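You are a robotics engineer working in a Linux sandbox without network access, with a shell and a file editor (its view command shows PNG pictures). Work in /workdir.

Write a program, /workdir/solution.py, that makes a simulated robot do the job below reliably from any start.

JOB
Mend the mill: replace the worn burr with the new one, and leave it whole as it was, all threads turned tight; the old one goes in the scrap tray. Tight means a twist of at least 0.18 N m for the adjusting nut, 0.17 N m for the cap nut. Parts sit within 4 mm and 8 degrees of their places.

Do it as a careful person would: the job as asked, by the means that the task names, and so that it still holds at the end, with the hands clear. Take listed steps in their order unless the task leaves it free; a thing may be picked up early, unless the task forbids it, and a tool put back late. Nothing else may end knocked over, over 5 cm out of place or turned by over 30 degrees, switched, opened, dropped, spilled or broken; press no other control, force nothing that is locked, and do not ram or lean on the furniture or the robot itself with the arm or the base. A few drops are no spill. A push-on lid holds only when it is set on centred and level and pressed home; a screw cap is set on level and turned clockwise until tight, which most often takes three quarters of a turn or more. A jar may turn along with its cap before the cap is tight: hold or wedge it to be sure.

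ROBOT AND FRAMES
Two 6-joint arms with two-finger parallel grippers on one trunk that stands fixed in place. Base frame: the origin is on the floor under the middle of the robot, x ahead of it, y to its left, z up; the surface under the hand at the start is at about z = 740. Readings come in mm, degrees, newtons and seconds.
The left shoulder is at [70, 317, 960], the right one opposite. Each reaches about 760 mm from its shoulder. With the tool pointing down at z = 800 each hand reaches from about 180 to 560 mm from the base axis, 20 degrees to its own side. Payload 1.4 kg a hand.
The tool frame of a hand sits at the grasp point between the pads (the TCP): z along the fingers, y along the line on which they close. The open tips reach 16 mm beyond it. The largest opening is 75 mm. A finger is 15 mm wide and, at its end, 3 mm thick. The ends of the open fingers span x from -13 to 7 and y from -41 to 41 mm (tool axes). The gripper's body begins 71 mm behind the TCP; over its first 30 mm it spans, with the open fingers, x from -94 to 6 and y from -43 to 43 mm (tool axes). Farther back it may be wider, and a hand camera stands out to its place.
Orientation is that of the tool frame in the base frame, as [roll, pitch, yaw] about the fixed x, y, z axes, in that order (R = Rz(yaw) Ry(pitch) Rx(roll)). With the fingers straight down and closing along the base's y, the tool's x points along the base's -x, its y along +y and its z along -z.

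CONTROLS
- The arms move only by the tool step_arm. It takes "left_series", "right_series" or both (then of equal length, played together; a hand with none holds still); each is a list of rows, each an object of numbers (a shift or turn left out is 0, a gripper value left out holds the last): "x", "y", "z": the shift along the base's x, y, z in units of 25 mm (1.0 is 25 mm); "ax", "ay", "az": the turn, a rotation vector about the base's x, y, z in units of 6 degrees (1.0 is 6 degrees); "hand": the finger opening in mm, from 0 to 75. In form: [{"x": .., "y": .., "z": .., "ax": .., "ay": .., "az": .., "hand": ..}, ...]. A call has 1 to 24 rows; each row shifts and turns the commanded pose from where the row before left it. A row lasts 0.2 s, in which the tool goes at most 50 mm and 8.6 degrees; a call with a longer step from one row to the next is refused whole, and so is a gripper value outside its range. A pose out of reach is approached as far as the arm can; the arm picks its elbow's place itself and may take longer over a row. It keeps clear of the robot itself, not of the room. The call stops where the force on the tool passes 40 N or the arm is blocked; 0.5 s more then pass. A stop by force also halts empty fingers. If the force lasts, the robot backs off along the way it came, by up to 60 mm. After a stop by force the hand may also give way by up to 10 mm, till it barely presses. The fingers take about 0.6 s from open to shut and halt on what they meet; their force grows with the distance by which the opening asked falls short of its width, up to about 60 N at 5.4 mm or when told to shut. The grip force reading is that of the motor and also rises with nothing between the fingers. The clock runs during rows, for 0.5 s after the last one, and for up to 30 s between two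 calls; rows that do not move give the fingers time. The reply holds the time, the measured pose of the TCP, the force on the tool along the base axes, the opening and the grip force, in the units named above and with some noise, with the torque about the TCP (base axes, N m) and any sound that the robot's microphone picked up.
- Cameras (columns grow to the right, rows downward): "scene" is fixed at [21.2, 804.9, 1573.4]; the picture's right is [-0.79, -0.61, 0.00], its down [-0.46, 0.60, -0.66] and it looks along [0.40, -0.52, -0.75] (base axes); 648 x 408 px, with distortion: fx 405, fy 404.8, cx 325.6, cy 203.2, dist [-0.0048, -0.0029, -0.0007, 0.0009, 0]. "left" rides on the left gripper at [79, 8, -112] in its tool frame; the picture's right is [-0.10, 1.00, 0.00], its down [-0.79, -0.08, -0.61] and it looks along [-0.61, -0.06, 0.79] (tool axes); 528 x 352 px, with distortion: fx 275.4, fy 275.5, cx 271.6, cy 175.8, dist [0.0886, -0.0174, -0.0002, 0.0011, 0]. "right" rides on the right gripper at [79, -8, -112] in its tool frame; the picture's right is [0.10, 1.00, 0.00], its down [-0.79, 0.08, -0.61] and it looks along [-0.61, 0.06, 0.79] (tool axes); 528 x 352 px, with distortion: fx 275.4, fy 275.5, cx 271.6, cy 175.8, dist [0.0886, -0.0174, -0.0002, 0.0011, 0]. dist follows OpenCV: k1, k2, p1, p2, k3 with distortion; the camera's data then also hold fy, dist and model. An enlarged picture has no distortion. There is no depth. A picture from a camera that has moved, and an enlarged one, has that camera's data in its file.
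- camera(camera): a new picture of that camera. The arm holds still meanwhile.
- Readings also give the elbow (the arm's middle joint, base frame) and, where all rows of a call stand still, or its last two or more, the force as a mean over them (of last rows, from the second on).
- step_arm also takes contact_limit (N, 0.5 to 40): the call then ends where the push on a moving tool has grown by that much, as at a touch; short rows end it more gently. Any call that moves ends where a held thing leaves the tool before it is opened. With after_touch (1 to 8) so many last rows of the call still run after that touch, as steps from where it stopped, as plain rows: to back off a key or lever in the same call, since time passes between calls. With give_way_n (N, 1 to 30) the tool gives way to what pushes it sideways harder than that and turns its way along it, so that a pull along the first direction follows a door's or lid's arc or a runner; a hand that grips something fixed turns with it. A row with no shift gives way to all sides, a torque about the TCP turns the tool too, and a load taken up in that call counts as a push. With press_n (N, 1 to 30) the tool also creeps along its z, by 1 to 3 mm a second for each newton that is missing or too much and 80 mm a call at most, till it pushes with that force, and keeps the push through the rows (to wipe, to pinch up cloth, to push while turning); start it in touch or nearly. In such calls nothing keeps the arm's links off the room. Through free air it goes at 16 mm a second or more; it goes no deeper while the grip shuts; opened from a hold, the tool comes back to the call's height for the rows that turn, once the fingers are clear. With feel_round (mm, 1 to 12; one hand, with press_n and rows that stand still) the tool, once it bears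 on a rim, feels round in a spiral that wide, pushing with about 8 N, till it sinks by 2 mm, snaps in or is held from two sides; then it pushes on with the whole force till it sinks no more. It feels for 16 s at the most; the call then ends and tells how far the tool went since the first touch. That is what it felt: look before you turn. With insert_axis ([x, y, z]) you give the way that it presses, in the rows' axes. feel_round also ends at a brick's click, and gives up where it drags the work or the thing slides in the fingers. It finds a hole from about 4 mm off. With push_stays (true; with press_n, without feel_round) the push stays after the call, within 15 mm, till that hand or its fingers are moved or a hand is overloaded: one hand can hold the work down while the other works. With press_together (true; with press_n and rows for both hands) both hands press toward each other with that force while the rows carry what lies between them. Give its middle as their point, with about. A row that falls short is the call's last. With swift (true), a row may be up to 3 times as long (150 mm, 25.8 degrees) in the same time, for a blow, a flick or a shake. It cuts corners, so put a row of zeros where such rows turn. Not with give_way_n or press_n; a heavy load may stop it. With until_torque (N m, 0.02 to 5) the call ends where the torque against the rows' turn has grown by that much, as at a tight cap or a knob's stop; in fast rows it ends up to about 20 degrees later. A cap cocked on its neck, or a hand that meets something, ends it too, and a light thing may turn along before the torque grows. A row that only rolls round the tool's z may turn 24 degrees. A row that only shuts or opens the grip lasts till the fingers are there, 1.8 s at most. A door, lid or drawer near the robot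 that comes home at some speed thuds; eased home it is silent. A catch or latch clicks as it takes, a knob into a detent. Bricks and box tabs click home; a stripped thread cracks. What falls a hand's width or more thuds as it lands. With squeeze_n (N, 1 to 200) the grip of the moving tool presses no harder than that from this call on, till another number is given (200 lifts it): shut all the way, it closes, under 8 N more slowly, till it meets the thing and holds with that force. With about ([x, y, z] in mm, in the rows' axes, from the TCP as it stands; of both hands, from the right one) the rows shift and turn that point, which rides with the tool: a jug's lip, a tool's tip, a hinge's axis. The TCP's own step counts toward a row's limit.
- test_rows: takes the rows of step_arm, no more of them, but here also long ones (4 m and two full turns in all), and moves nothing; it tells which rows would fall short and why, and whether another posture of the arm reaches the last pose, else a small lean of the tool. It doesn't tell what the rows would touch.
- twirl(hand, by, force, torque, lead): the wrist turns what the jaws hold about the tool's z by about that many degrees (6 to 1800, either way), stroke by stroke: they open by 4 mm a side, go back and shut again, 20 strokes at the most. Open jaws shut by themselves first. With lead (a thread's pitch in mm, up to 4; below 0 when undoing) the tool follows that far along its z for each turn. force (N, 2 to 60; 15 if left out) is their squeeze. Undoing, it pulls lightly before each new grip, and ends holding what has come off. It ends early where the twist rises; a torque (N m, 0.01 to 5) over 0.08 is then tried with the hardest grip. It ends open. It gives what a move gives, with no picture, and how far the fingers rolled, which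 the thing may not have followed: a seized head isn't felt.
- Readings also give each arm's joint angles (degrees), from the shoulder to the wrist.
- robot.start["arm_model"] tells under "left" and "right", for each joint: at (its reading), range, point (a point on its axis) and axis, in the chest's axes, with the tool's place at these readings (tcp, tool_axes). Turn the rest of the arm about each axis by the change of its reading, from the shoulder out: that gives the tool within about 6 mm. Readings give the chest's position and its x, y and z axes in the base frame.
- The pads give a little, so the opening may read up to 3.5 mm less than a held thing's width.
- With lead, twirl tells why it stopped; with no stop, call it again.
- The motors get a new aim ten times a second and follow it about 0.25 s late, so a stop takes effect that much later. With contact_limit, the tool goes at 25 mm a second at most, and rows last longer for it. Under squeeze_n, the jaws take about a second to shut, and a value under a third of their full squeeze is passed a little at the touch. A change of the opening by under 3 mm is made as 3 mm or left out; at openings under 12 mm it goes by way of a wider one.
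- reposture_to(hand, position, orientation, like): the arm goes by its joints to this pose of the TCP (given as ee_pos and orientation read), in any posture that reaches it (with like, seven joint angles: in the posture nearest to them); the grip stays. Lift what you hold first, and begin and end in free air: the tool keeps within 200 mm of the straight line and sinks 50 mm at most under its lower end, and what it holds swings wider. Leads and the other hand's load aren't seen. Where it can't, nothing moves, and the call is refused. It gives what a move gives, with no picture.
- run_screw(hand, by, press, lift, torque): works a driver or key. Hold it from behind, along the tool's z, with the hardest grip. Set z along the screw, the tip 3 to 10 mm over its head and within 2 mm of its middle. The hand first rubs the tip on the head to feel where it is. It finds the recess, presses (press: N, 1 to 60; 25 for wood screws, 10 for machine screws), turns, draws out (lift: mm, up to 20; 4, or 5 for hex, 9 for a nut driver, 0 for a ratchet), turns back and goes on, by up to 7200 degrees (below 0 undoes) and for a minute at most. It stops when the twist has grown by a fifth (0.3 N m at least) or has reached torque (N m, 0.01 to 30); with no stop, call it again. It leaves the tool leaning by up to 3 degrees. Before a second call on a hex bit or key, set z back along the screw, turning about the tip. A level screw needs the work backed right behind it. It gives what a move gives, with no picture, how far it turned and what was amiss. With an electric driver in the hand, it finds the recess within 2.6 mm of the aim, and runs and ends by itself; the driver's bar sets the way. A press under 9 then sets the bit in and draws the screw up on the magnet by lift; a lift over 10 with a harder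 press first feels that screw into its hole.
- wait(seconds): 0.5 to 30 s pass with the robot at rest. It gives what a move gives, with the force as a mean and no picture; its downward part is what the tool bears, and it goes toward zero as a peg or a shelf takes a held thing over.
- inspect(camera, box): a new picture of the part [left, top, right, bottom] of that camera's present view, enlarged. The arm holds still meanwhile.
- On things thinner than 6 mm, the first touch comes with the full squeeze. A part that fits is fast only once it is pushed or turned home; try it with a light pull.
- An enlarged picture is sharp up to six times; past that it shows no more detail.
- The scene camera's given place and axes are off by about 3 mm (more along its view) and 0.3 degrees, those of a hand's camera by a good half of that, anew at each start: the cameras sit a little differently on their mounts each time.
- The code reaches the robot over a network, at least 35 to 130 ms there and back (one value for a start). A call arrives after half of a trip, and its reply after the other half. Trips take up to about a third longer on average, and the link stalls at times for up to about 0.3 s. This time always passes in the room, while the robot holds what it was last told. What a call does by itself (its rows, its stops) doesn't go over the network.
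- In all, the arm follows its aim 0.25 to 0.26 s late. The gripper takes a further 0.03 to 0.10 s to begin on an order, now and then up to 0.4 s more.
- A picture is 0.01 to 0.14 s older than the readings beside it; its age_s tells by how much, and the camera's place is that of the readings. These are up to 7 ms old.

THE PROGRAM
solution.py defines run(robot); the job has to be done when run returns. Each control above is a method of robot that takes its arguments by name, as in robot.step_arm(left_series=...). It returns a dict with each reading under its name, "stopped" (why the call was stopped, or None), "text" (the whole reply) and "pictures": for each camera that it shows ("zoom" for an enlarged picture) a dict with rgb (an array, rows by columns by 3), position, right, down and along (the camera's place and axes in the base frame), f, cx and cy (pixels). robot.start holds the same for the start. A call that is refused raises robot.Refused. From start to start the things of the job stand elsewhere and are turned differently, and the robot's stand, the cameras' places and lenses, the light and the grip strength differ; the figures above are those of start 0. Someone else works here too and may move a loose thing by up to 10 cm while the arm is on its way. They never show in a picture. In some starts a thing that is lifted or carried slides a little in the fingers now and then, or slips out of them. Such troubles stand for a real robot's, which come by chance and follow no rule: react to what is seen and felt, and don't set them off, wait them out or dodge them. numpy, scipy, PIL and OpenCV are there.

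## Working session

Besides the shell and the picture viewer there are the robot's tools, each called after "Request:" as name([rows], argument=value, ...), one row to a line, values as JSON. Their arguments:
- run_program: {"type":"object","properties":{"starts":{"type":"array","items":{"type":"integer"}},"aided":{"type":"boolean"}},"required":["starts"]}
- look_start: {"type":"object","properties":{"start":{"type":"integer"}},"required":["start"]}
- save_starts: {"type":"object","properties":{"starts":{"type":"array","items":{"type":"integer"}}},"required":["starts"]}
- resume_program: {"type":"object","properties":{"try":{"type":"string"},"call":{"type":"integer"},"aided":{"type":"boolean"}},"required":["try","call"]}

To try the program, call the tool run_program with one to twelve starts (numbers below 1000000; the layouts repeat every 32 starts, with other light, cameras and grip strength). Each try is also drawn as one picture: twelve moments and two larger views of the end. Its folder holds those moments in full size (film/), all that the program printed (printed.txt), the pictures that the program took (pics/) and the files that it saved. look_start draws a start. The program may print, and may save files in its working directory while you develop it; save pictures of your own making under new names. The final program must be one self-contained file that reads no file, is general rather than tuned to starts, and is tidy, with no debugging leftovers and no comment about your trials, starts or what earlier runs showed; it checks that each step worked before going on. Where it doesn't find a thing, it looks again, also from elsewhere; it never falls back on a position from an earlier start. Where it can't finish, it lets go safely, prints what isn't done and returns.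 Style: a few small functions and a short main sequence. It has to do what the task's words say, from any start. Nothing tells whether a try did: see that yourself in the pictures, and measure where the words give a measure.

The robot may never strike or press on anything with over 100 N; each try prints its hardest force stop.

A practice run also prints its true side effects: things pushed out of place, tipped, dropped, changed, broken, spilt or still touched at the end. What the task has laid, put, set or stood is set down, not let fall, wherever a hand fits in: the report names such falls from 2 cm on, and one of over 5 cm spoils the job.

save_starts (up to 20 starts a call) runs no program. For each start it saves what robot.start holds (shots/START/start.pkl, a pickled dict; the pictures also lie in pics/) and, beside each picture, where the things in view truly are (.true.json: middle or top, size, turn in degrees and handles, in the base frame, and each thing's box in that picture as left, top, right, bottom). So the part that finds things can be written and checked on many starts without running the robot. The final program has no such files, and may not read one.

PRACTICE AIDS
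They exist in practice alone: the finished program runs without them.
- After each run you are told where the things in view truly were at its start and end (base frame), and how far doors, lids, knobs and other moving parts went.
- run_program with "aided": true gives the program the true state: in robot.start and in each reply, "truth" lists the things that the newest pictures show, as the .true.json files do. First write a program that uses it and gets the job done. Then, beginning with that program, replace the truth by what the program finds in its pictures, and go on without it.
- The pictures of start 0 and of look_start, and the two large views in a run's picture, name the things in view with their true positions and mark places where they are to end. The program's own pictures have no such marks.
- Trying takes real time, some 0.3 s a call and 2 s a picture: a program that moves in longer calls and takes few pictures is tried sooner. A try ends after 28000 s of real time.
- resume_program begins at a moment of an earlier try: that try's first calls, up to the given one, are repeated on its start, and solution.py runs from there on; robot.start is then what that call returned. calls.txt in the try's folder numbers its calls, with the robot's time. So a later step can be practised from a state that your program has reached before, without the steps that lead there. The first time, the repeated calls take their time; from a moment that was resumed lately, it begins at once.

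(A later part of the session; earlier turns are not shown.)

View /tmp/m.png

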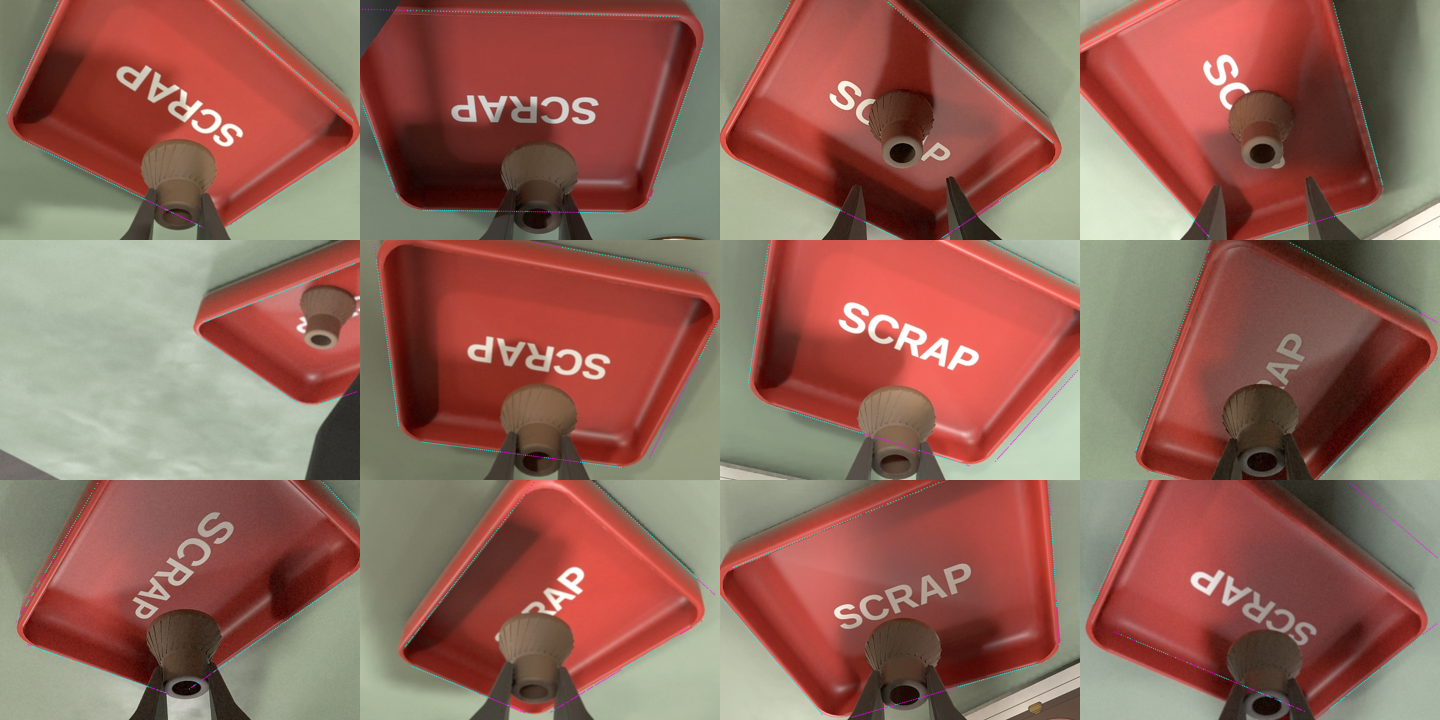

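```bash
cd /workdir; ls; ls dev; cat dev/mk.sh; wc -l dev/core.py; diff dev/core.py dev/sol_042.py | head -300
```

```text
dev
pics
runs
shots
solution.py
start0
__pycache__
basic.py
bundle.py
bundle2.py
core.py
core_030.py
core_033.py
core_041.py
core_old.py
dv.sh
exp.py
fits.py
fn.sh
harness.py
kin.py
lay.py
lg.sh
mk.sh
mont.py
rect.py
sol_042.py
stats.py
sv.py
tools.py
tr.py
traypics.py
vis.py
vis2.py
wrap.py
#!/bin/bash
# builds the self-contained solution from the draft
grep -v -E "^\s+self\.(last|maha) = " /workdir/dev/core.py > /workdir/solution.py; python3 -m pyflakes /workdir/solution.py 2>/dev/null; python3 -c "import ast;ast.parse(open('/workdir/solution.py').read())"; wc -l /workdir/solution.py
1344 dev/core.py
13d12
< from scipy.ndimage import binary_erosion, distance_transform_edt
231,233c230,231
<         lattice = np.moveaxis(np.mgrid[-100.5:101:3, -100.5:101:3, 3:166:3], 0, -1)
<         inside = np.any([shape.holds(lattice) for shape in shapes], 0)
<         self.skin = lattice[inside & ~binary_erosion(inside)]
---
>         lattice = np.mgrid[-100:101:4, -100:101:4, 1:166:4].reshape(3, -1).T
>         self.solid = lattice[np.any([shape.holds(lattice) for shape in shapes], 0)]
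250d247
< MILL.skin = np.vstack([MILL.skin, [(71, 0, 32), (0, 71, 32), (-71, 0, 32), (0, -71, 32)]])  # the drawer's knob, on any side
412d408
<         self.last = dict(u=pixels, ok=on_edge)
538,540c534
<         """Goes straight to a true pose, at so many mm a row. With within, it corrects till it is that near,
<         or till the fingers bear on something."""
<         lag = np.zeros(6)
---
>         """Goes straight to a true pose, at so many mm a row; with within, corrects till it is that near."""
542c536
<             now, read = self.pose(), self.read
---
>             now = self.pose()
546,548c540,541
<             rows = np.array(self.rows(between(now, pose, int(max(shift / speed, angle / 7)) + 1)))
<             rows *= 0.8 if attempt else 1
<             stopped = self.play(rows, **options)
---
>             rows = self.rows(between(now, pose, int(max(shift / speed, angle / 7)) + 1))
>             stopped = self.play(np.multiply(rows, 0.8 if attempt else 1), **options)
551,554d543
<             lag[:3] += (rows.sum(0) - difference(self.read, read))[:3]
<             if within and lag[2] < -12:
<                 self.play([-lag / 2] * 2)
<                 break
638d626
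<         self.maha = np.sqrt(fit.change @ inv(expected) @ fit.change)
653c641
< ROOMY, TIGHT = (20, 10, 5), (2, -2, -6)  # margins round the balls that enclose the hand; small balls shrink less
---
> ROOMY, TIGHT = (20, 10, 3), (0, -3, -6)  # margins round the balls that enclose the hand
656,663c644,646
< BODY = np.array([(82, 0, -120, 32), (-44, 22, -100, 52), (-44, -22, -100, 52), (-44, 0, -170, 50), (-44, 0, -240, 48),
<                  (-78, 28, -87, 23), (-78, -28, -87, 23)])  # balls that enclose the hand: x, y, z, radius
< FINGER = np.array([(-22, 7, -48, 28), (-9, 5, -15, 17), (-5, 2, 4, 10), (-5, 1.5, 12.5, 5), (2, 1.5, 12.5, 5)])
< 
< 
< def hand_balls(opening):
<     finger = FINGER + [0, opening / 2, 0, 0]
<     return np.vstack([BODY, finger, finger * [1, -1, 1, 1]])
---
> HAND = np.array([(82, 0, -120, 32), (-44, 22, -100, 52), (-44, -22, -100, 52), (-44, 0, -170, 50), (-44, 0, -240, 48),
>                  (-78, 28, -87, 23), (-78, -28, -87, 23), (-22, 26, -48, 28), (-22, -26, -48, 28), (-9, 24, -15, 17),
>                  (-9, -24, -15, 17), (-1, 19, 9, 9), (-1, -19, 9, 9)])  # balls that enclose the hand: x, y, z, radius
739,741c722,724
<     def skins(self, *things):
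<         """Points all over what is known, but for these things."""
<         return np.vstack([np.empty((0, 3))] + [apply(self.pose(other), other.skin) for other in self.others(*things)])
---
>     def solids(self, *things):
>         """Points that fill all that is known, but for these things."""
>         return np.vstack([np.empty((0, 3))] + [apply(self.pose(other), other.solid) for other in self.others(*things)])
747c730
<         known = self.skins(*hidden) if small else np.empty((0, 3))
---
>         known = self.solids(*hidden) if small else np.empty((0, 3))
752c735
<             radius = 12 + max(1.8 * thing.radius, thing.skin[:, 0].max())
---
>             radius = 12 + max(1.8 * thing.radius, thing.solid[:, 0].max())
902,905c885,887
<         high, (*centres, radii) = arm.above(near), hand_balls(part.width + 14).T
<         way = [low, *between(low, near, 4), *between(near, high, 10)]
<         balls = np.array([apply(hand, np.transpose(centres)) for hand in way])
<         if (obstacles.query(balls)[0] < radii + max(margin, 0) + min(margin, 0) * radii / 50).any():
---
>         high = arm.above(near)
>         balls = np.array([apply(hand, HAND[:, :3]) for hand in [low, *between(low, near, 2), *between(near, high, 8)]])
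>         if (obstacles.query(balls)[0] < HAND[:, 3] + margin).any():
917c899
<         obstacles = cKDTree(self.skins(part))
---
>         obstacles = cKDTree(self.solids(part))
922,928c904,908
<         """Poses on the bare table where the arm can leave the part for the taker; the handy and roomy ones first."""
<         room = 4 * distance_transform_edt(np.pad(cv2.medianBlur(np.uint8(self.bare), 5), 1))[1:-1, 1:-1]
<         wide, obstacles = room[::4, ::4] > 55, cKDTree(self.skins(part))
<         places = GRID[::4, ::4][wide]
<         stretch = np.maximum(*(np.abs(one.distance(places) - 365) for one in (arm, taker)))
<         cramp = np.maximum(130 - room[::4, ::4][wide], 0) + np.maximum(95 - obstacles.query(places + 10 * UP)[0], 0)
<         cost = np.maximum(stretch / 4, 2 * stretch - 120) + cramp + norm(places - self.loose[MILL][:3, 3], axis=1) / 10
---
>         """Poses on the bare table where the arm can leave the part for the taker, the handiest first."""
>         room = 4 * cv2.distanceTransform(cv2.medianBlur(np.uint8(self.bare), 5), cv2.DIST_L2, 5)
>         places, obstacles = GRID[::4, ::4][room[::4, ::4] > 55], cKDTree(self.solids(part))
>         cost = np.maximum(*(np.abs(one.distance(places) - 360) for one in (arm, taker))) \
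>             + 0.2 * norm(places - self.loose[MILL][:3, 3], axis=1)
933,934c913,914
<                 body = apply(pose, part.skin)
<                 roomy = sample(np.float32(room), (body[None, :, :2] - GRID[0, 0, :2]) / 4).min() > 25 \
---
>                 body = apply(pose, part.solid)
>                 roomy = sample(room, (body[None, :, :2] - GRID[0, 0, :2]) / 4).min() > 25 \
960c940
<                 target = None if source is None else self.destination(arm, part, grasp, reached, taker, max(margin, 5))
---
>                 target = None if source is None else self.destination(arm, part, grasp, reached, taker, max(margin, 3))
974c954
<             for target in () if source is None else self.free_places(arm, form, tipped, arm, max(margin, 5)):
---
>             for target in () if source is None else self.free_places(arm, form, tipped, arm, max(margin, 3)):
```

```bash
cd /workdir; sed -n 1,470p dev/core.py
```

```text
"""Replaces the worn burr of a coffee mill.

Things are found by fitting their shapes to the edges in the hand cameras' pictures. The mill is also the landmark
on which each arm learns how far its readings are off. Every step is checked by sight or by feel; after a setback
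the part is looked for again, stood up if it fell over, and the step is repeated. Units are mm, degrees and N.
"""
from collections import namedtuple
from itertools import product

import cv2
import numpy as np
from numpy.linalg import inv, norm
from scipy.ndimage import binary_erosion, distance_transform_edt
from scipy.spatial import cKDTree
from scipy.spatial.transform import Rotation

UP = np.array([0, 0, 1.0])
TABLE = 740.0
GRID = np.stack(np.meshgrid(np.arange(120, 800, 4), np.arange(-700, 760, 4), TABLE), -1)[:, :, 0]  # places on the table
PINCH = np.array([-0.5, 0, 12])  # where the fingertips take a part, in the tool frame
PLAY = 0.2  # degrees by which a joint's error changes from one pose to another
EYE = np.array([79, 7.6, -112.7])  # the left hand's camera, in the tool frame


class Trouble(Exception):
    """The job cannot go on."""


class Setback(Trouble):
    """A step did not work out, and is worth another go."""


# ---------------------------------------------------------------- geometry

def turn(vector):
    return cv2.Rodrigues(np.radians(np.array(vector, float)))[0]


def turn_of(R):
    return np.degrees(Rotation.from_matrix(R).as_rotvec())


def frame(place=(0, 0, 0), R=np.eye(3)):
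    T = np.eye(4)
    T[:3, :3], T[:3, 3] = R, place
    return T


def apply(T, points):
    return np.asarray(points, float) @ T[:3, :3].T + T[:3, 3]


def unit(v):
    return v / np.maximum(norm(v, axis=-1, keepdims=True), 1e-9)


def difference(A, B):
    """The shift and the turn that take pose B to pose A."""
    return np.r_[A[:3, 3] - B[:3, 3], turn_of(A[:3, :3] @ B[:3, :3].T)]


def raised(T, height):
    return frame(height * UP) @ T


def wrap(angle):
    return (angle + 180) % 360 - 180


def yaw_of(T):
    return np.degrees(np.arctan2(T[1, 0], T[0, 0]))


def upright(place, yaw):
    return frame(place, turn(yaw * UP))


def turned(T, by, about):
    """The pose turned round the vertical through a point."""
    return upright(about, by) @ frame(-about) @ T


def between(A, B, count):
    """Poses of the hand that take its fingertips straight from A to B."""
    start = A @ frame(PINCH)
    return [frame(start[:3, 3] + w[:3], turn(w[3:]) @ start[:3, :3]) @ frame(-PINCH)
            for w in np.linspace(0, difference(B @ frame(PINCH), start), count + 1)[1:]]


def pinch(point, heading, lean):
    """The hand's pose with its fingertips at a point, leaning ahead from straight down."""
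    R = turn(heading * UP) @ turn([0, 180 - lean, 0])
    return frame(point - R @ PINCH, R)


def lean_of(hand):
    return np.degrees(np.arcsin(-hand[2, 0]))


# ---------------------------------------------------------------- shapes

def line(a, b, gap):
    count = max(2, int(norm(b - a) / gap))
    return a + np.linspace(0.08, 0.92, count)[:, None] * (b - a), np.tile(unit(b - a), (count, 1))


class Lathe:
    """A turned body. Its section runs counter-clockwise through corners (radius, z, rounding);
    a corner given without a rounding shows no edge."""

    def __init__(self, *corners, at=(0, 0, 0)):
        self.at, self.corners = np.array(at, float), np.array([c[:2] for c in corners], float)
        self.foot = self.corners[:, 1].min()
        normals = unit(np.roll(self.corners, -1, 0) - self.corners)[:, ::-1] * [1, -1]
        self.rings, section = [], []
        for corner, before, after in zip(corners, np.roll(normals, 1, 0), normals):
            rounding = sum(corner[2:])
            centre = corner[:2] - rounding * (before + after) / (1 + before @ after)
            section += [centre + rounding * unit(n) for n in np.linspace(before, after, 5)]
            if corner[2:]:
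                self.rings.append((centre, rounding, unit(before + after), unit(before + after) @ after))
        section = np.int32((np.array(section) - [0, self.foot]) * 10 + [0.5, 5.5])
        solid = cv2.fillPoly(np.zeros(section.max(0)[::-1] + 5, np.uint8), [section], 1)
        self.solid = cv2.erode(solid, np.ones((5, 5))) > 0

    def holds(self, points):
        x, y, z = np.moveaxis(points - self.at, -1, 0)
        rows, columns = self.solid.shape
        return self.solid[np.int32(np.clip((z - self.foot) * 10 + 5.5, 0, rows - 1)),
                          np.int32(np.minimum(np.hypot(x, y) * 10 + 0.5, columns - 1))]

    def edges(self, eye, gap):
        eye = eye - self.at
        for (r, z), rounding, middle, spread in self.rings:
            a = np.linspace(0, 2 * np.pi, max(12, int(2 * np.pi * r / gap)), endpoint=False)
            out = np.c_[np.cos(a), np.sin(a), 0 * a]
            n = unit(np.c_[eye[2] - z + 0 * a, r - out @ eye])
            n *= np.sign(n @ middle)[:, None]
            rim = n @ middle > spread
            n[~rim] = middle
            points = self.at + out * (r + rounding * n[:, :1]) + UP * (z + rounding * n[:, 1:])
            shows = rim | (rounding < 0.7)
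            yield points[shows], np.cross(UP, out)[shows]
        for (r0, z0), (r1, z1) in zip(self.corners, self.corners[1:]):
            if z1 - z0 >= 3:
                c = (r0 + (r1 - r0) / (z1 - z0) * (eye[2] - z0)) / np.hypot(*eye[:2])
                for side in (1, -1) if abs(c) < 0.9 else ():
                    a = np.arctan2(eye[1], eye[0]) + side * np.arccos(c)
                    out = np.array([np.cos(a), np.sin(a), 0])
                    yield line(self.at + r0 * out + z0 * UP, self.at + r1 * out + z1 * UP, gap)


class Block:
    """A box with rounded edges."""

    def __init__(self, low, high, rounding):
        self.at, self.rounding = np.add(high, low) / 2, rounding
        self.half = np.subtract(high, low) / 2 - rounding

    def holds(self, points):
        return norm(np.maximum(np.abs(points - self.at) - self.half + 0.15, 0), axis=-1) <= self.rounding

    def edges(self, eye, gap):
        for k in np.flatnonzero(self.half > 8):
            along, u, v = np.roll(np.eye(3), -k, 0)
            for a, b in ((u, v), (u, -v), (-u, v), (-u, -v)):
                corner = self.at + (a + b) * self.half
                n = unit(np.cross(along, eye - corner))
                if (n @ a) * (n @ b) >= 0:
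                    corner = corner + self.rounding * n * np.sign(n @ (a + b))
                    yield line(corner - along * self.half, corner + along * self.half, gap)


class Rim(Block):
    """The upper edge of a box that is open at the top."""

    def holds(self, points):
        return super().holds(points) & (np.abs(points - self.at) > self.half - 4)[..., :2].any(-1)


class Gripper:
    """The fingers at some opening, as their own camera sees them; swollen by a margin in what they hide."""
    OUTLINE = np.array([(5.4, 16.1, -30), (5.4, 8, -11.4), (5.4, 3.1, 15.8), (5.4, 0.3, 15.8), (-8.1, 0.3, 15.8),
                        (-36.2, 0.3, -25)])

    def __init__(self, opening, margin=0.8):
        self.half, self.margin = opening / 2, margin

    def holds(self, points):
        x, y, z, m = points[..., 0], np.abs(points[..., 1]) - self.half, points[..., 2], self.margin
        thickness = np.interp(z, (-50, -11.4, 15.8), (26, 8, 3.1))
        finger = (z < 15.8 + m) & (x < 5.4 + m) & (x > 0.69 * z - 19 - m) & (y > -m) & (y < thickness + m)
        return finger | ((z < -55) & (x < 10))

    def edges(self, eye, gap):
        for side in (1, -1):
            path = (self.OUTLINE + [0, self.half, 0]) * [1, side, 1]
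            yield from (line(a, b, gap) for a, b in zip(path, path[1:]))


class Placed:
    """Shapes at a pose. Unless shown, they only hide what lies behind them."""

    def __init__(self, shapes, pose, shown=False):
        self.shapes, self.pose, self.shown = shapes, pose, shown

    def holds(self, points):
        local = apply(inv(self.pose), points)
        return np.any([shape.holds(local) for shape in self.shapes], 0)

    def edges(self, eye, gap):
        for shape in self.shapes if self.shown else ():
            for points, along in shape.edges(apply(inv(self.pose), eye), gap):
                yield apply(self.pose, points), along @ self.pose[:3, :3].T


class Thing:
    """Something to find or to handle. Its pose is that of the middle of its foot.

    radius, middle: its size and half its height;  period: the turn that leaves it alike;
    colour, dark: its patch, and whether that is darker than the table (None if that depends on the light);
    seat, mouth: the heights in the mill of its place, and of the start of its thread;
    hold, width, squeeze: how high, how wide and how hard it is pinched."""

    def __init__(self, name, shapes, radius, middle, colour='other', period=0, dark=None, seat=0, mouth=0, pitch=0,
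                 hold=0, width=0, squeeze=30):
        self.name, self.shapes, self.radius, self.middle = name, shapes, radius, middle * UP
        self.colour, self.period, self.dark = colour, period, dark
        self.seat, self.mouth, self.pitch = seat, mouth or seat, pitch
        self.hold, self.width, self.squeeze = hold * UP, width, squeeze
        lattice = np.moveaxis(np.mgrid[-100.5:101:3, -100.5:101:3, 3:166:3], 0, -1)
        inside = np.any([shape.holds(lattice) for shape in shapes], 0)
        self.skin = lattice[inside & ~binary_erosion(inside)]
        self.forms = [self]

    def may_lie(self, point, width, height, roll, yaw=0):
        """Adds a form in which it may come to rest after a fall: turned by yaw, then rolled over,
        with the point at which it is that wide so high above the table."""
        pose = frame(height * UP, turn([0, roll, 0])) @ upright((0, 0, 0), yaw) @ frame(np.negative(point))
        self.forms.append(Thing(f'fallen {self.name}', [Placed(self.shapes, pose, True)], self.radius, min(height, 12),
                                period=360 * (roll < 180), hold=max(height, 11), width=width, squeeze=self.squeeze))


MILL = Thing('mill', [
    Block((-68.1, -68.1, 1.3), (68.1, 68.1, 12.3), 0.6), Block((-53.5, -53.5, 5), (53.5, 53.5, 69), 1),
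    Block((-59.9, -59.9, 67), (59.9, 59.9, 75.3), 2.5),
    Lathe((16, 76), (30, 76), (30, 92), (46, 107), (49.05, 107.2, 1), (49.05, 110, 1), (45, 110), (26, 93), (16, 93)),
    Lathe((0, 110), (5, 110), (5, 123, 0), (4, 124), (4, 151, 0), (3, 152), (3, 164, 0), (2, 165, 0), (0, 165))],
    75, 60, 'brown', 90)
MILL.skin = np.vstack([MILL.skin, [(71, 0, 32), (0, 71, 32), (-71, 0, 32), (0, -71, 32)]])  # the drawer's knob, on any side
TRAY = Thing('scrap tray', [Rim((-65, -50, 19), (65, 50, 22), 1.4)], 48, 15, 'red', 180)
BURR = [Lathe((5.5, 0), (15, 0, 0.3), (15, 2.5), (9.3, 15.3), (9, 15.8), (9, 25.8, 1), (5.5, 25.8, 0))]
NEW = Thing('new burr', BURR, 15, 11, dark=False, seat=78, hold=22, width=18, squeeze=25)
WORN = Thing('worn burr', BURR, 15, 11, dark=True, seat=78, hold=22, width=18, squeeze=25)
SPACER = Thing('spacer', [Lathe((5.5, 0), (9, 0, 0.9), (9, 9, 0.9), (5.5, 9, 1))],
               10, 5, dark=True, seat=104, hold=6.3, width=18, squeeze=25)
NUT = Thing('adjusting nut', [Lathe((5.5, 0), (16.1, 0.4, 0), (16.1, 8.5), (16, 8.8), (16, 10, 0.8), (5.5, 10, 0))],
            16, 5, seat=113, mouth=122, pitch=1.5, hold=6.3, width=32)
COVER = Thing('cover', [Lathe((4.6, 0), (48, 0), (49, 1.3, 0), (22.05, 19.1, 0), (11.05, 19.1, 0), (11.05, 30.8, 0.9),
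                              (4.6, 30.8, 0))], 45, 10, seat=110, hold=26, width=22)
CRANK = Thing('crank', [
    Lathe((4.5, 0), (10, 0, 0.8), (10, 12, 0.8), (4.5, 12, 0)), Block((8, -5.9, 6.7), (86, 5.9, 11), 0.8),
    Lathe((0, 6), (8.8, 6), (8.8, 11), (7.5, 12), (12.85, 24.3, 10), (12.85, 34.4, 10), (8.5, 40.8, 2), (0, 40.8),
          at=(86, 0, 0))], 12, 6, period=360, dark=True, seat=141, hold=7, width=20, squeeze=50)
CAP = Thing('cap nut', [Lathe((0, 12), (3.2, 12), (3.2, 1), (4.3, 0, 0), (12, 0.2, 0), (12, 13, 0), (9.05, 16.8, 0),
                              (4, 19.2, 0), (0, 19.5))], 13, 10, seat=153, mouth=159, pitch=1, hold=9.3, width=24)
TIP = 165  # the height of the shaft's end
KNOB = np.array([86, 0, 30])  # on the crank
SAG = frame(1.5 * UP, turn([0, 10, 0]))  # how the crank hangs on the shaft without the cap nut
for burr in (NEW, WORN):
    burr.may_lie(2 * UP, 30, 14.6, 104)
    burr.may_lie(2 * UP, 30, 23.8, 180)
SPACER.may_lie(4.5 * UP, 18, 9, 90)
NUT.may_lie(5 * UP, 32, 16.1, 90)
CAP.may_lie(7 * UP, 24, 12, 90)
for roll in (128, 154, 180):
    CAP.may_lie(6 * UP, 24, 13.6, roll)
CRANK.may_lie(KNOB, 26, 12.9, 77, 90)
CRANK.may_lie(KNOB, 26, 12.9, 77, -90)


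# ---------------------------------------------------------------- seeing

Fit = namedtuple('Fit', 'pose quality count change spread')


class View:
    """A picture and the pose of the camera that took it. Its screens are placed shapes that hide things."""

    def __init__(self, picture, correction=np.eye(4)):
        axes = Rotation.from_matrix(np.array([picture['right'], picture['down'], picture['along']]).T).as_matrix()
        self.picture, self.screens = picture, []
        self.pose = correction @ frame(picture['position'], axes)
        self.rgb = cv2.GaussianBlur(picture['rgb'].astype(np.float32), (0, 0), 0.8)
        self.tone = self.rgb @ np.float32([[0.33, 2, -0.5], [0.33, -2, -0.5], [0.33, 0, 1]])
        self.size = np.array(self.rgb.shape[1::-1])

    def pixels(self, points):
        p, c = self.picture, apply(inv(self.pose), points)
        x, y = np.moveaxis(c[..., :2] / np.maximum(c[..., 2:], 1), -1, 0)
        k1, k2, p1, p2, _ = p.get('dist', np.zeros(5))
        r = np.minimum(x * x + y * y, 2)
        g = 1 + r * (k1 + r * k2)
        x, y = x * g + 2 * p1 * x * y + p2 * (r + 2 * x * x), y * g + p1 * (r + 2 * y * y) + 2 * p2 * x * y
        return np.stack([p['f'] * x + p['cx'], p.get('fy', p['f']) * y + p['cy']], -1)

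    def shows(self, points, screens=()):
        pixels = self.pixels(points)
        seen = ((pixels > 3) & (pixels < self.size - 4)).all(-1)
        sight = (self.pose[:3, 3] - points[seen])[:, None]
        length = norm(sight, axis=-1, keepdims=True)
        near_points, near_camera = np.geomspace(0.6, 150, 44)[:, None], np.arange(90, 160, 4)[:, None]
        steps = np.concatenate([near_points / length, 1 - near_camera / length], 1)
        rays = points[seen][:, None] + sight * np.clip(steps, 0.6 / length, 1)
        seen[seen] = ~Placed([*self.screens, *screens], np.eye(4)).holds(rays).any(-1)
        return seen

    def masks(self):
        """Where the picture shows the green table top, something else, the mill's brown and the tray's red."""
        red, green, blue = np.moveaxis(self.rgb / (self.rgb.sum(-1, keepdims=True) + 15), -1, 0)
        greenness = (2 * green - red - blue) * (green > red)
        bare = greenness > 0.72 * np.median(np.r_[0.1, greenness[greenness > 0.07]])
        tray = red - green > 0.25
        return {'bare': bare, 'other': ~bare & ~tray, 'brown': (red - green > 0.06) & (green > 0.22), 'red': tray}

    def is_dark(self, point):
        """Whether what shows at a point is darker than the table."""
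        near = sample(self.tone, self.pixels(point + np.mgrid[-4:5:2, -4:5:2, :1].reshape(3, -1).T)[None])
        return np.median(near[..., 0]) < 0.8 * np.median(np.r_[0, self.tone[self.masks()['bare'], 0]])

    def blobs(self, colour, height, radius, known):
        """Places on the table with a patch of that colour and size, beside the known points; the clearest first."""
        centres, covered = GRID + height * UP, np.zeros(self.size[::-1], np.uint8)
        covered[tuple(np.int32(np.clip(self.pixels(known), 0, self.size - 1)).T[::-1])] = 1
        pixels, depth = self.pixels(centres), apply(inv(self.pose), centres)[..., 2:]
        mask = np.float32(self.masks()[colour] & (cv2.dilate(covered, np.ones((7, 7))) == 0))
        size = radius * self.picture['f'] / np.maximum(depth, 1)
        score = sum(weight * sample(mask, pixels + size * scale * np.array([np.cos(a), np.sin(a)])) / 12
                    for scale, weight in ((0.3, 0.4), (0.7, 0.6), (1.7, -1)) for a in np.radians(range(0, 360, 30)))
        score = cv2.blur(score * ((pixels > 0) & (pixels < self.size)).all(-1), (3, 3))
        places = []
        while score.max() > 0.35 and len(places) < 8:
            places.append(GRID.reshape(-1, 3)[score.argmax()])
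            score[norm(GRID - places[-1], axis=-1) < 3 * radius] = 0
        return places

    def outline(self, shapes, T):
        """The edge points of the shapes that show at pose T, and the edges' normals in the picture."""
        eye = apply(inv(T), self.pose[:3, 3])
        edges = [edge for shape in shapes for edge in shape.edges(eye, 3.5 * norm(eye) / self.picture['f'])]
        points, along = map(np.vstack, zip(*edges))
        seen = self.shows(apply(T, points), [Placed(shapes, T)])
        points, along = points[seen], along[seen]
        apart = np.unique(self.pixels(apply(T, points)) // 2.4, axis=0, return_index=True)[1]
        points, along = points[apart], along[apart]
        tangents = unit(self.pixels(apply(T, points + 0.1 * along)) - self.pixels(apply(T, points)))
        return points, tangents[:, ::-1] * [1, -1]

    def nearest_edges(self, pixels, normals, span):
        """How far along each normal the picture has an edge, and how clear that edge is (0 to 1)."""
        d = np.arange(-span - 1, span + 1.1, 0.5)
        n = normals[:, None]
        at = pixels[:, None] + n * d[:, None]
        step = sum(sample(self.tone, at + 0.8 * n + beside) - sample(self.tone, at - 0.8 * n + beside)
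                   for beside in np.multiply.outer((-1.5, 0, 1.5), n[..., ::-1] * [1, -1]))
        g = norm(step, axis=-1) / 3 / (sample(self.tone, at)[..., 0].mean(1, keepdims=True) + 25)
        peaks = (g[:, 1:-1] >= g[:, :-2]) & (g[:, 1:-1] > g[:, 2:])
        best = np.argmax(peaks * g[:, 1:-1] * np.exp(-(d[1:-1] / span) ** 2), 1) + 1
        a, b, c = (g[np.arange(len(g)), best + k] for k in (-1, 0, 1))
        offsets = d[best] + np.clip((a - c) / np.minimum(a - 2 * b + c, -1e-6), -2, 2) / 4
        return offsets, peaks.any(1) * b * b / (b * b + 0.01)

    def best_shift(self, pixels, normals, reach):
        """The shift, up to reach pixels, that lays the most outline points on edges that run their way."""
        stride = max(1, reach / 18)
        tone = cv2.GaussianBlur(self.tone, (0, 0), stride / 2)
        light = 80 * (cv2.blur(tone[..., 0], (7, 7))[..., None] + 25) / stride
        steps = np.arange(-reach, reach + 0.1, stride)
        shifts = np.stack(np.meshgrid(steps, steps), -1).reshape(-1, 2)
        gx, gy = (sample(cv2.Sobel(tone, -1, k, 1 - k, ksize=5) / light, pixels + shifts[:, None]) for k in (1, 0))
        nx, ny = normals[:, :1], normals[:, 1:]
        match = np.maximum(norm(gx * nx + gy * ny, axis=-1) - norm(gx * ny - gy * nx, axis=-1), 0)
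        return shifts[np.argmax((match / (match + 0.08)).mean(1))]

    def fit(self, shapes, guess, spread, pivot=(0, 0, 0), reach=0, change=np.zeros(6)):
        """Moves the shapes from a guessed pose, up to reach mm off, onto the picture's edges.
        Spread is the guess's covariance: shifts and turns about the pivot, in the shapes' own axes."""
        def pose(change):
            return guess @ frame(pivot + change[:3], turn(change[3:])) @ frame(np.negative(pivot))

        trust, reach = inv(spread), reach * self.picture['f'] / norm(apply(guess, pivot) - self.pose[:3, 3])
        for spans in ([0] * int(reach > 0), [20, 14] * int(len(shapes) > 3), [10, 8, 6], [4, 3, 2], [2, 1.5, 1.5]):
            points, normals = self.outline(shapes, pose(change))
            if len(points) < 15:
                return Fit(guess, 0, 0, np.zeros(6), spread)
            pixels = self.pixels(apply(pose(change), points))
            J = np.array([((self.pixels(apply(pose(change + e / 100), points)) - pixels) * normals).sum(1) * 100
                          for e in np.eye(6)]).T
            for span in spans:
                pixels = self.pixels(apply(pose(change), points))
                if span:
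                    (offsets, clear), scale = self.nearest_edges(pixels, normals, span), max(0.5, span / 3)
                else:
                    offsets, clear, scale = normals @ self.best_shift(pixels, normals, reach), np.ones(len(J)), 2
                step = np.zeros(6)
                for width in scale * np.array([3, 1.5, 1, 1, 1]):
                    weights = clear / (1 + ((offsets - J @ step) / width) ** 2) * min(1, 40 / len(J)) * 4
                    after = inv(J.T @ (weights[:, None] * J) + trust)
                    step = after @ (J.T @ (weights * offsets) - trust @ change)
                change = change + step
        on_edge = (clear > 0.25) & (np.abs(offsets - J @ step) < 1.2)
        self.last = dict(u=pixels, ok=on_edge)
        return Fit(pose(change), on_edge.mean(), on_edge.sum(), change, after)

    def recognise(self, shapes, guesses, spread, pivot, reach):
        """The best fit from several guesses."""
        best = max((self.fit(shapes, guess, spread, pivot, reach) for guess in guesses), key=merit)
        return max(best, self.fit(shapes, best.pose, spread, pivot), key=merit)

    def refine(self, shapes, guess, spread, pivot, reach):
        """The fit from one guess; if that is poor, the best from several guesses around it."""
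        best = self.fit(shapes, guess, spread, pivot, reach)
        for start in np.random.default_rng(0).multivariate_normal(np.zeros(6), spread, 5):
            if best.quality < 0.74 and best.count:
                best = max(best, self.fit(shapes, guess, spread, pivot, reach, start), key=merit)
        return best


def merit(fit):
    return fit.quality * min(fit.count / 40, 1)


def sample(image, pixels):
    x, y = np.moveaxis(np.float32(pixels), -1, 0)
    return cv2.remap(image, x, y, cv2.INTER_LINEAR, borderMode=cv2.BORDER_REPLICATE)


def share(mask, pixels):
    return sample(np.float32(mask), pixels[None]).mean()


def give(shift, tilt, yaw=None):
    """A covariance of poses from their likely errors in mm and degrees."""
    return np.diag(np.square([*np.broadcast_to(shift, 3), tilt, tilt, tilt if yaw is None else yaw]))


# ---------------------------------------------------------------- the arm

def series(rows, opening=None):
    """Rows of shifts (mm) and turns (degrees) in the form that the robot takes."""
    keys, grip = ('x', 'y', 'z', 'ax', 'ay', 'az'), {} if opening is None else {'hand': float(opening)}
    return [dict(zip(keys, (row / np.repeat([25, 6], 3)).tolist()), **grip) for row in rows]


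class Arm:
    """One arm. It learns from its camera how far its readings are off, and moves by true poses."""
    JOINTS = [0, 1, 3, 4, 5, 6]

    def __init__(self, robot, side):
        self.robot, self.side, self.sign = robot, side, 1 if side == 'left' else -1
        self.bias = np.zeros(3)
        self.note(robot.start)
        self.wide = View(robot.start['pictures'][side], inv(self.read))
        eye = EYE * [1, self.sign, 1]
        self.bias, self.wide.pose[:3, 3] = self.read[:3, :3] @ (self.wide.pose[:3, 3] - eye), eye
        self.note(robot.start)
        model, chest = robot.start['arm_model'][side], np.array(robot.start['chest position'])
        self.zero, self.range, points, axes = (np.array(model[key])[self.JOINTS]
                                               for key in ('at', 'range', 'point', 'axis'))
        self.points, self.axes = points + chest, unit(axes)
```

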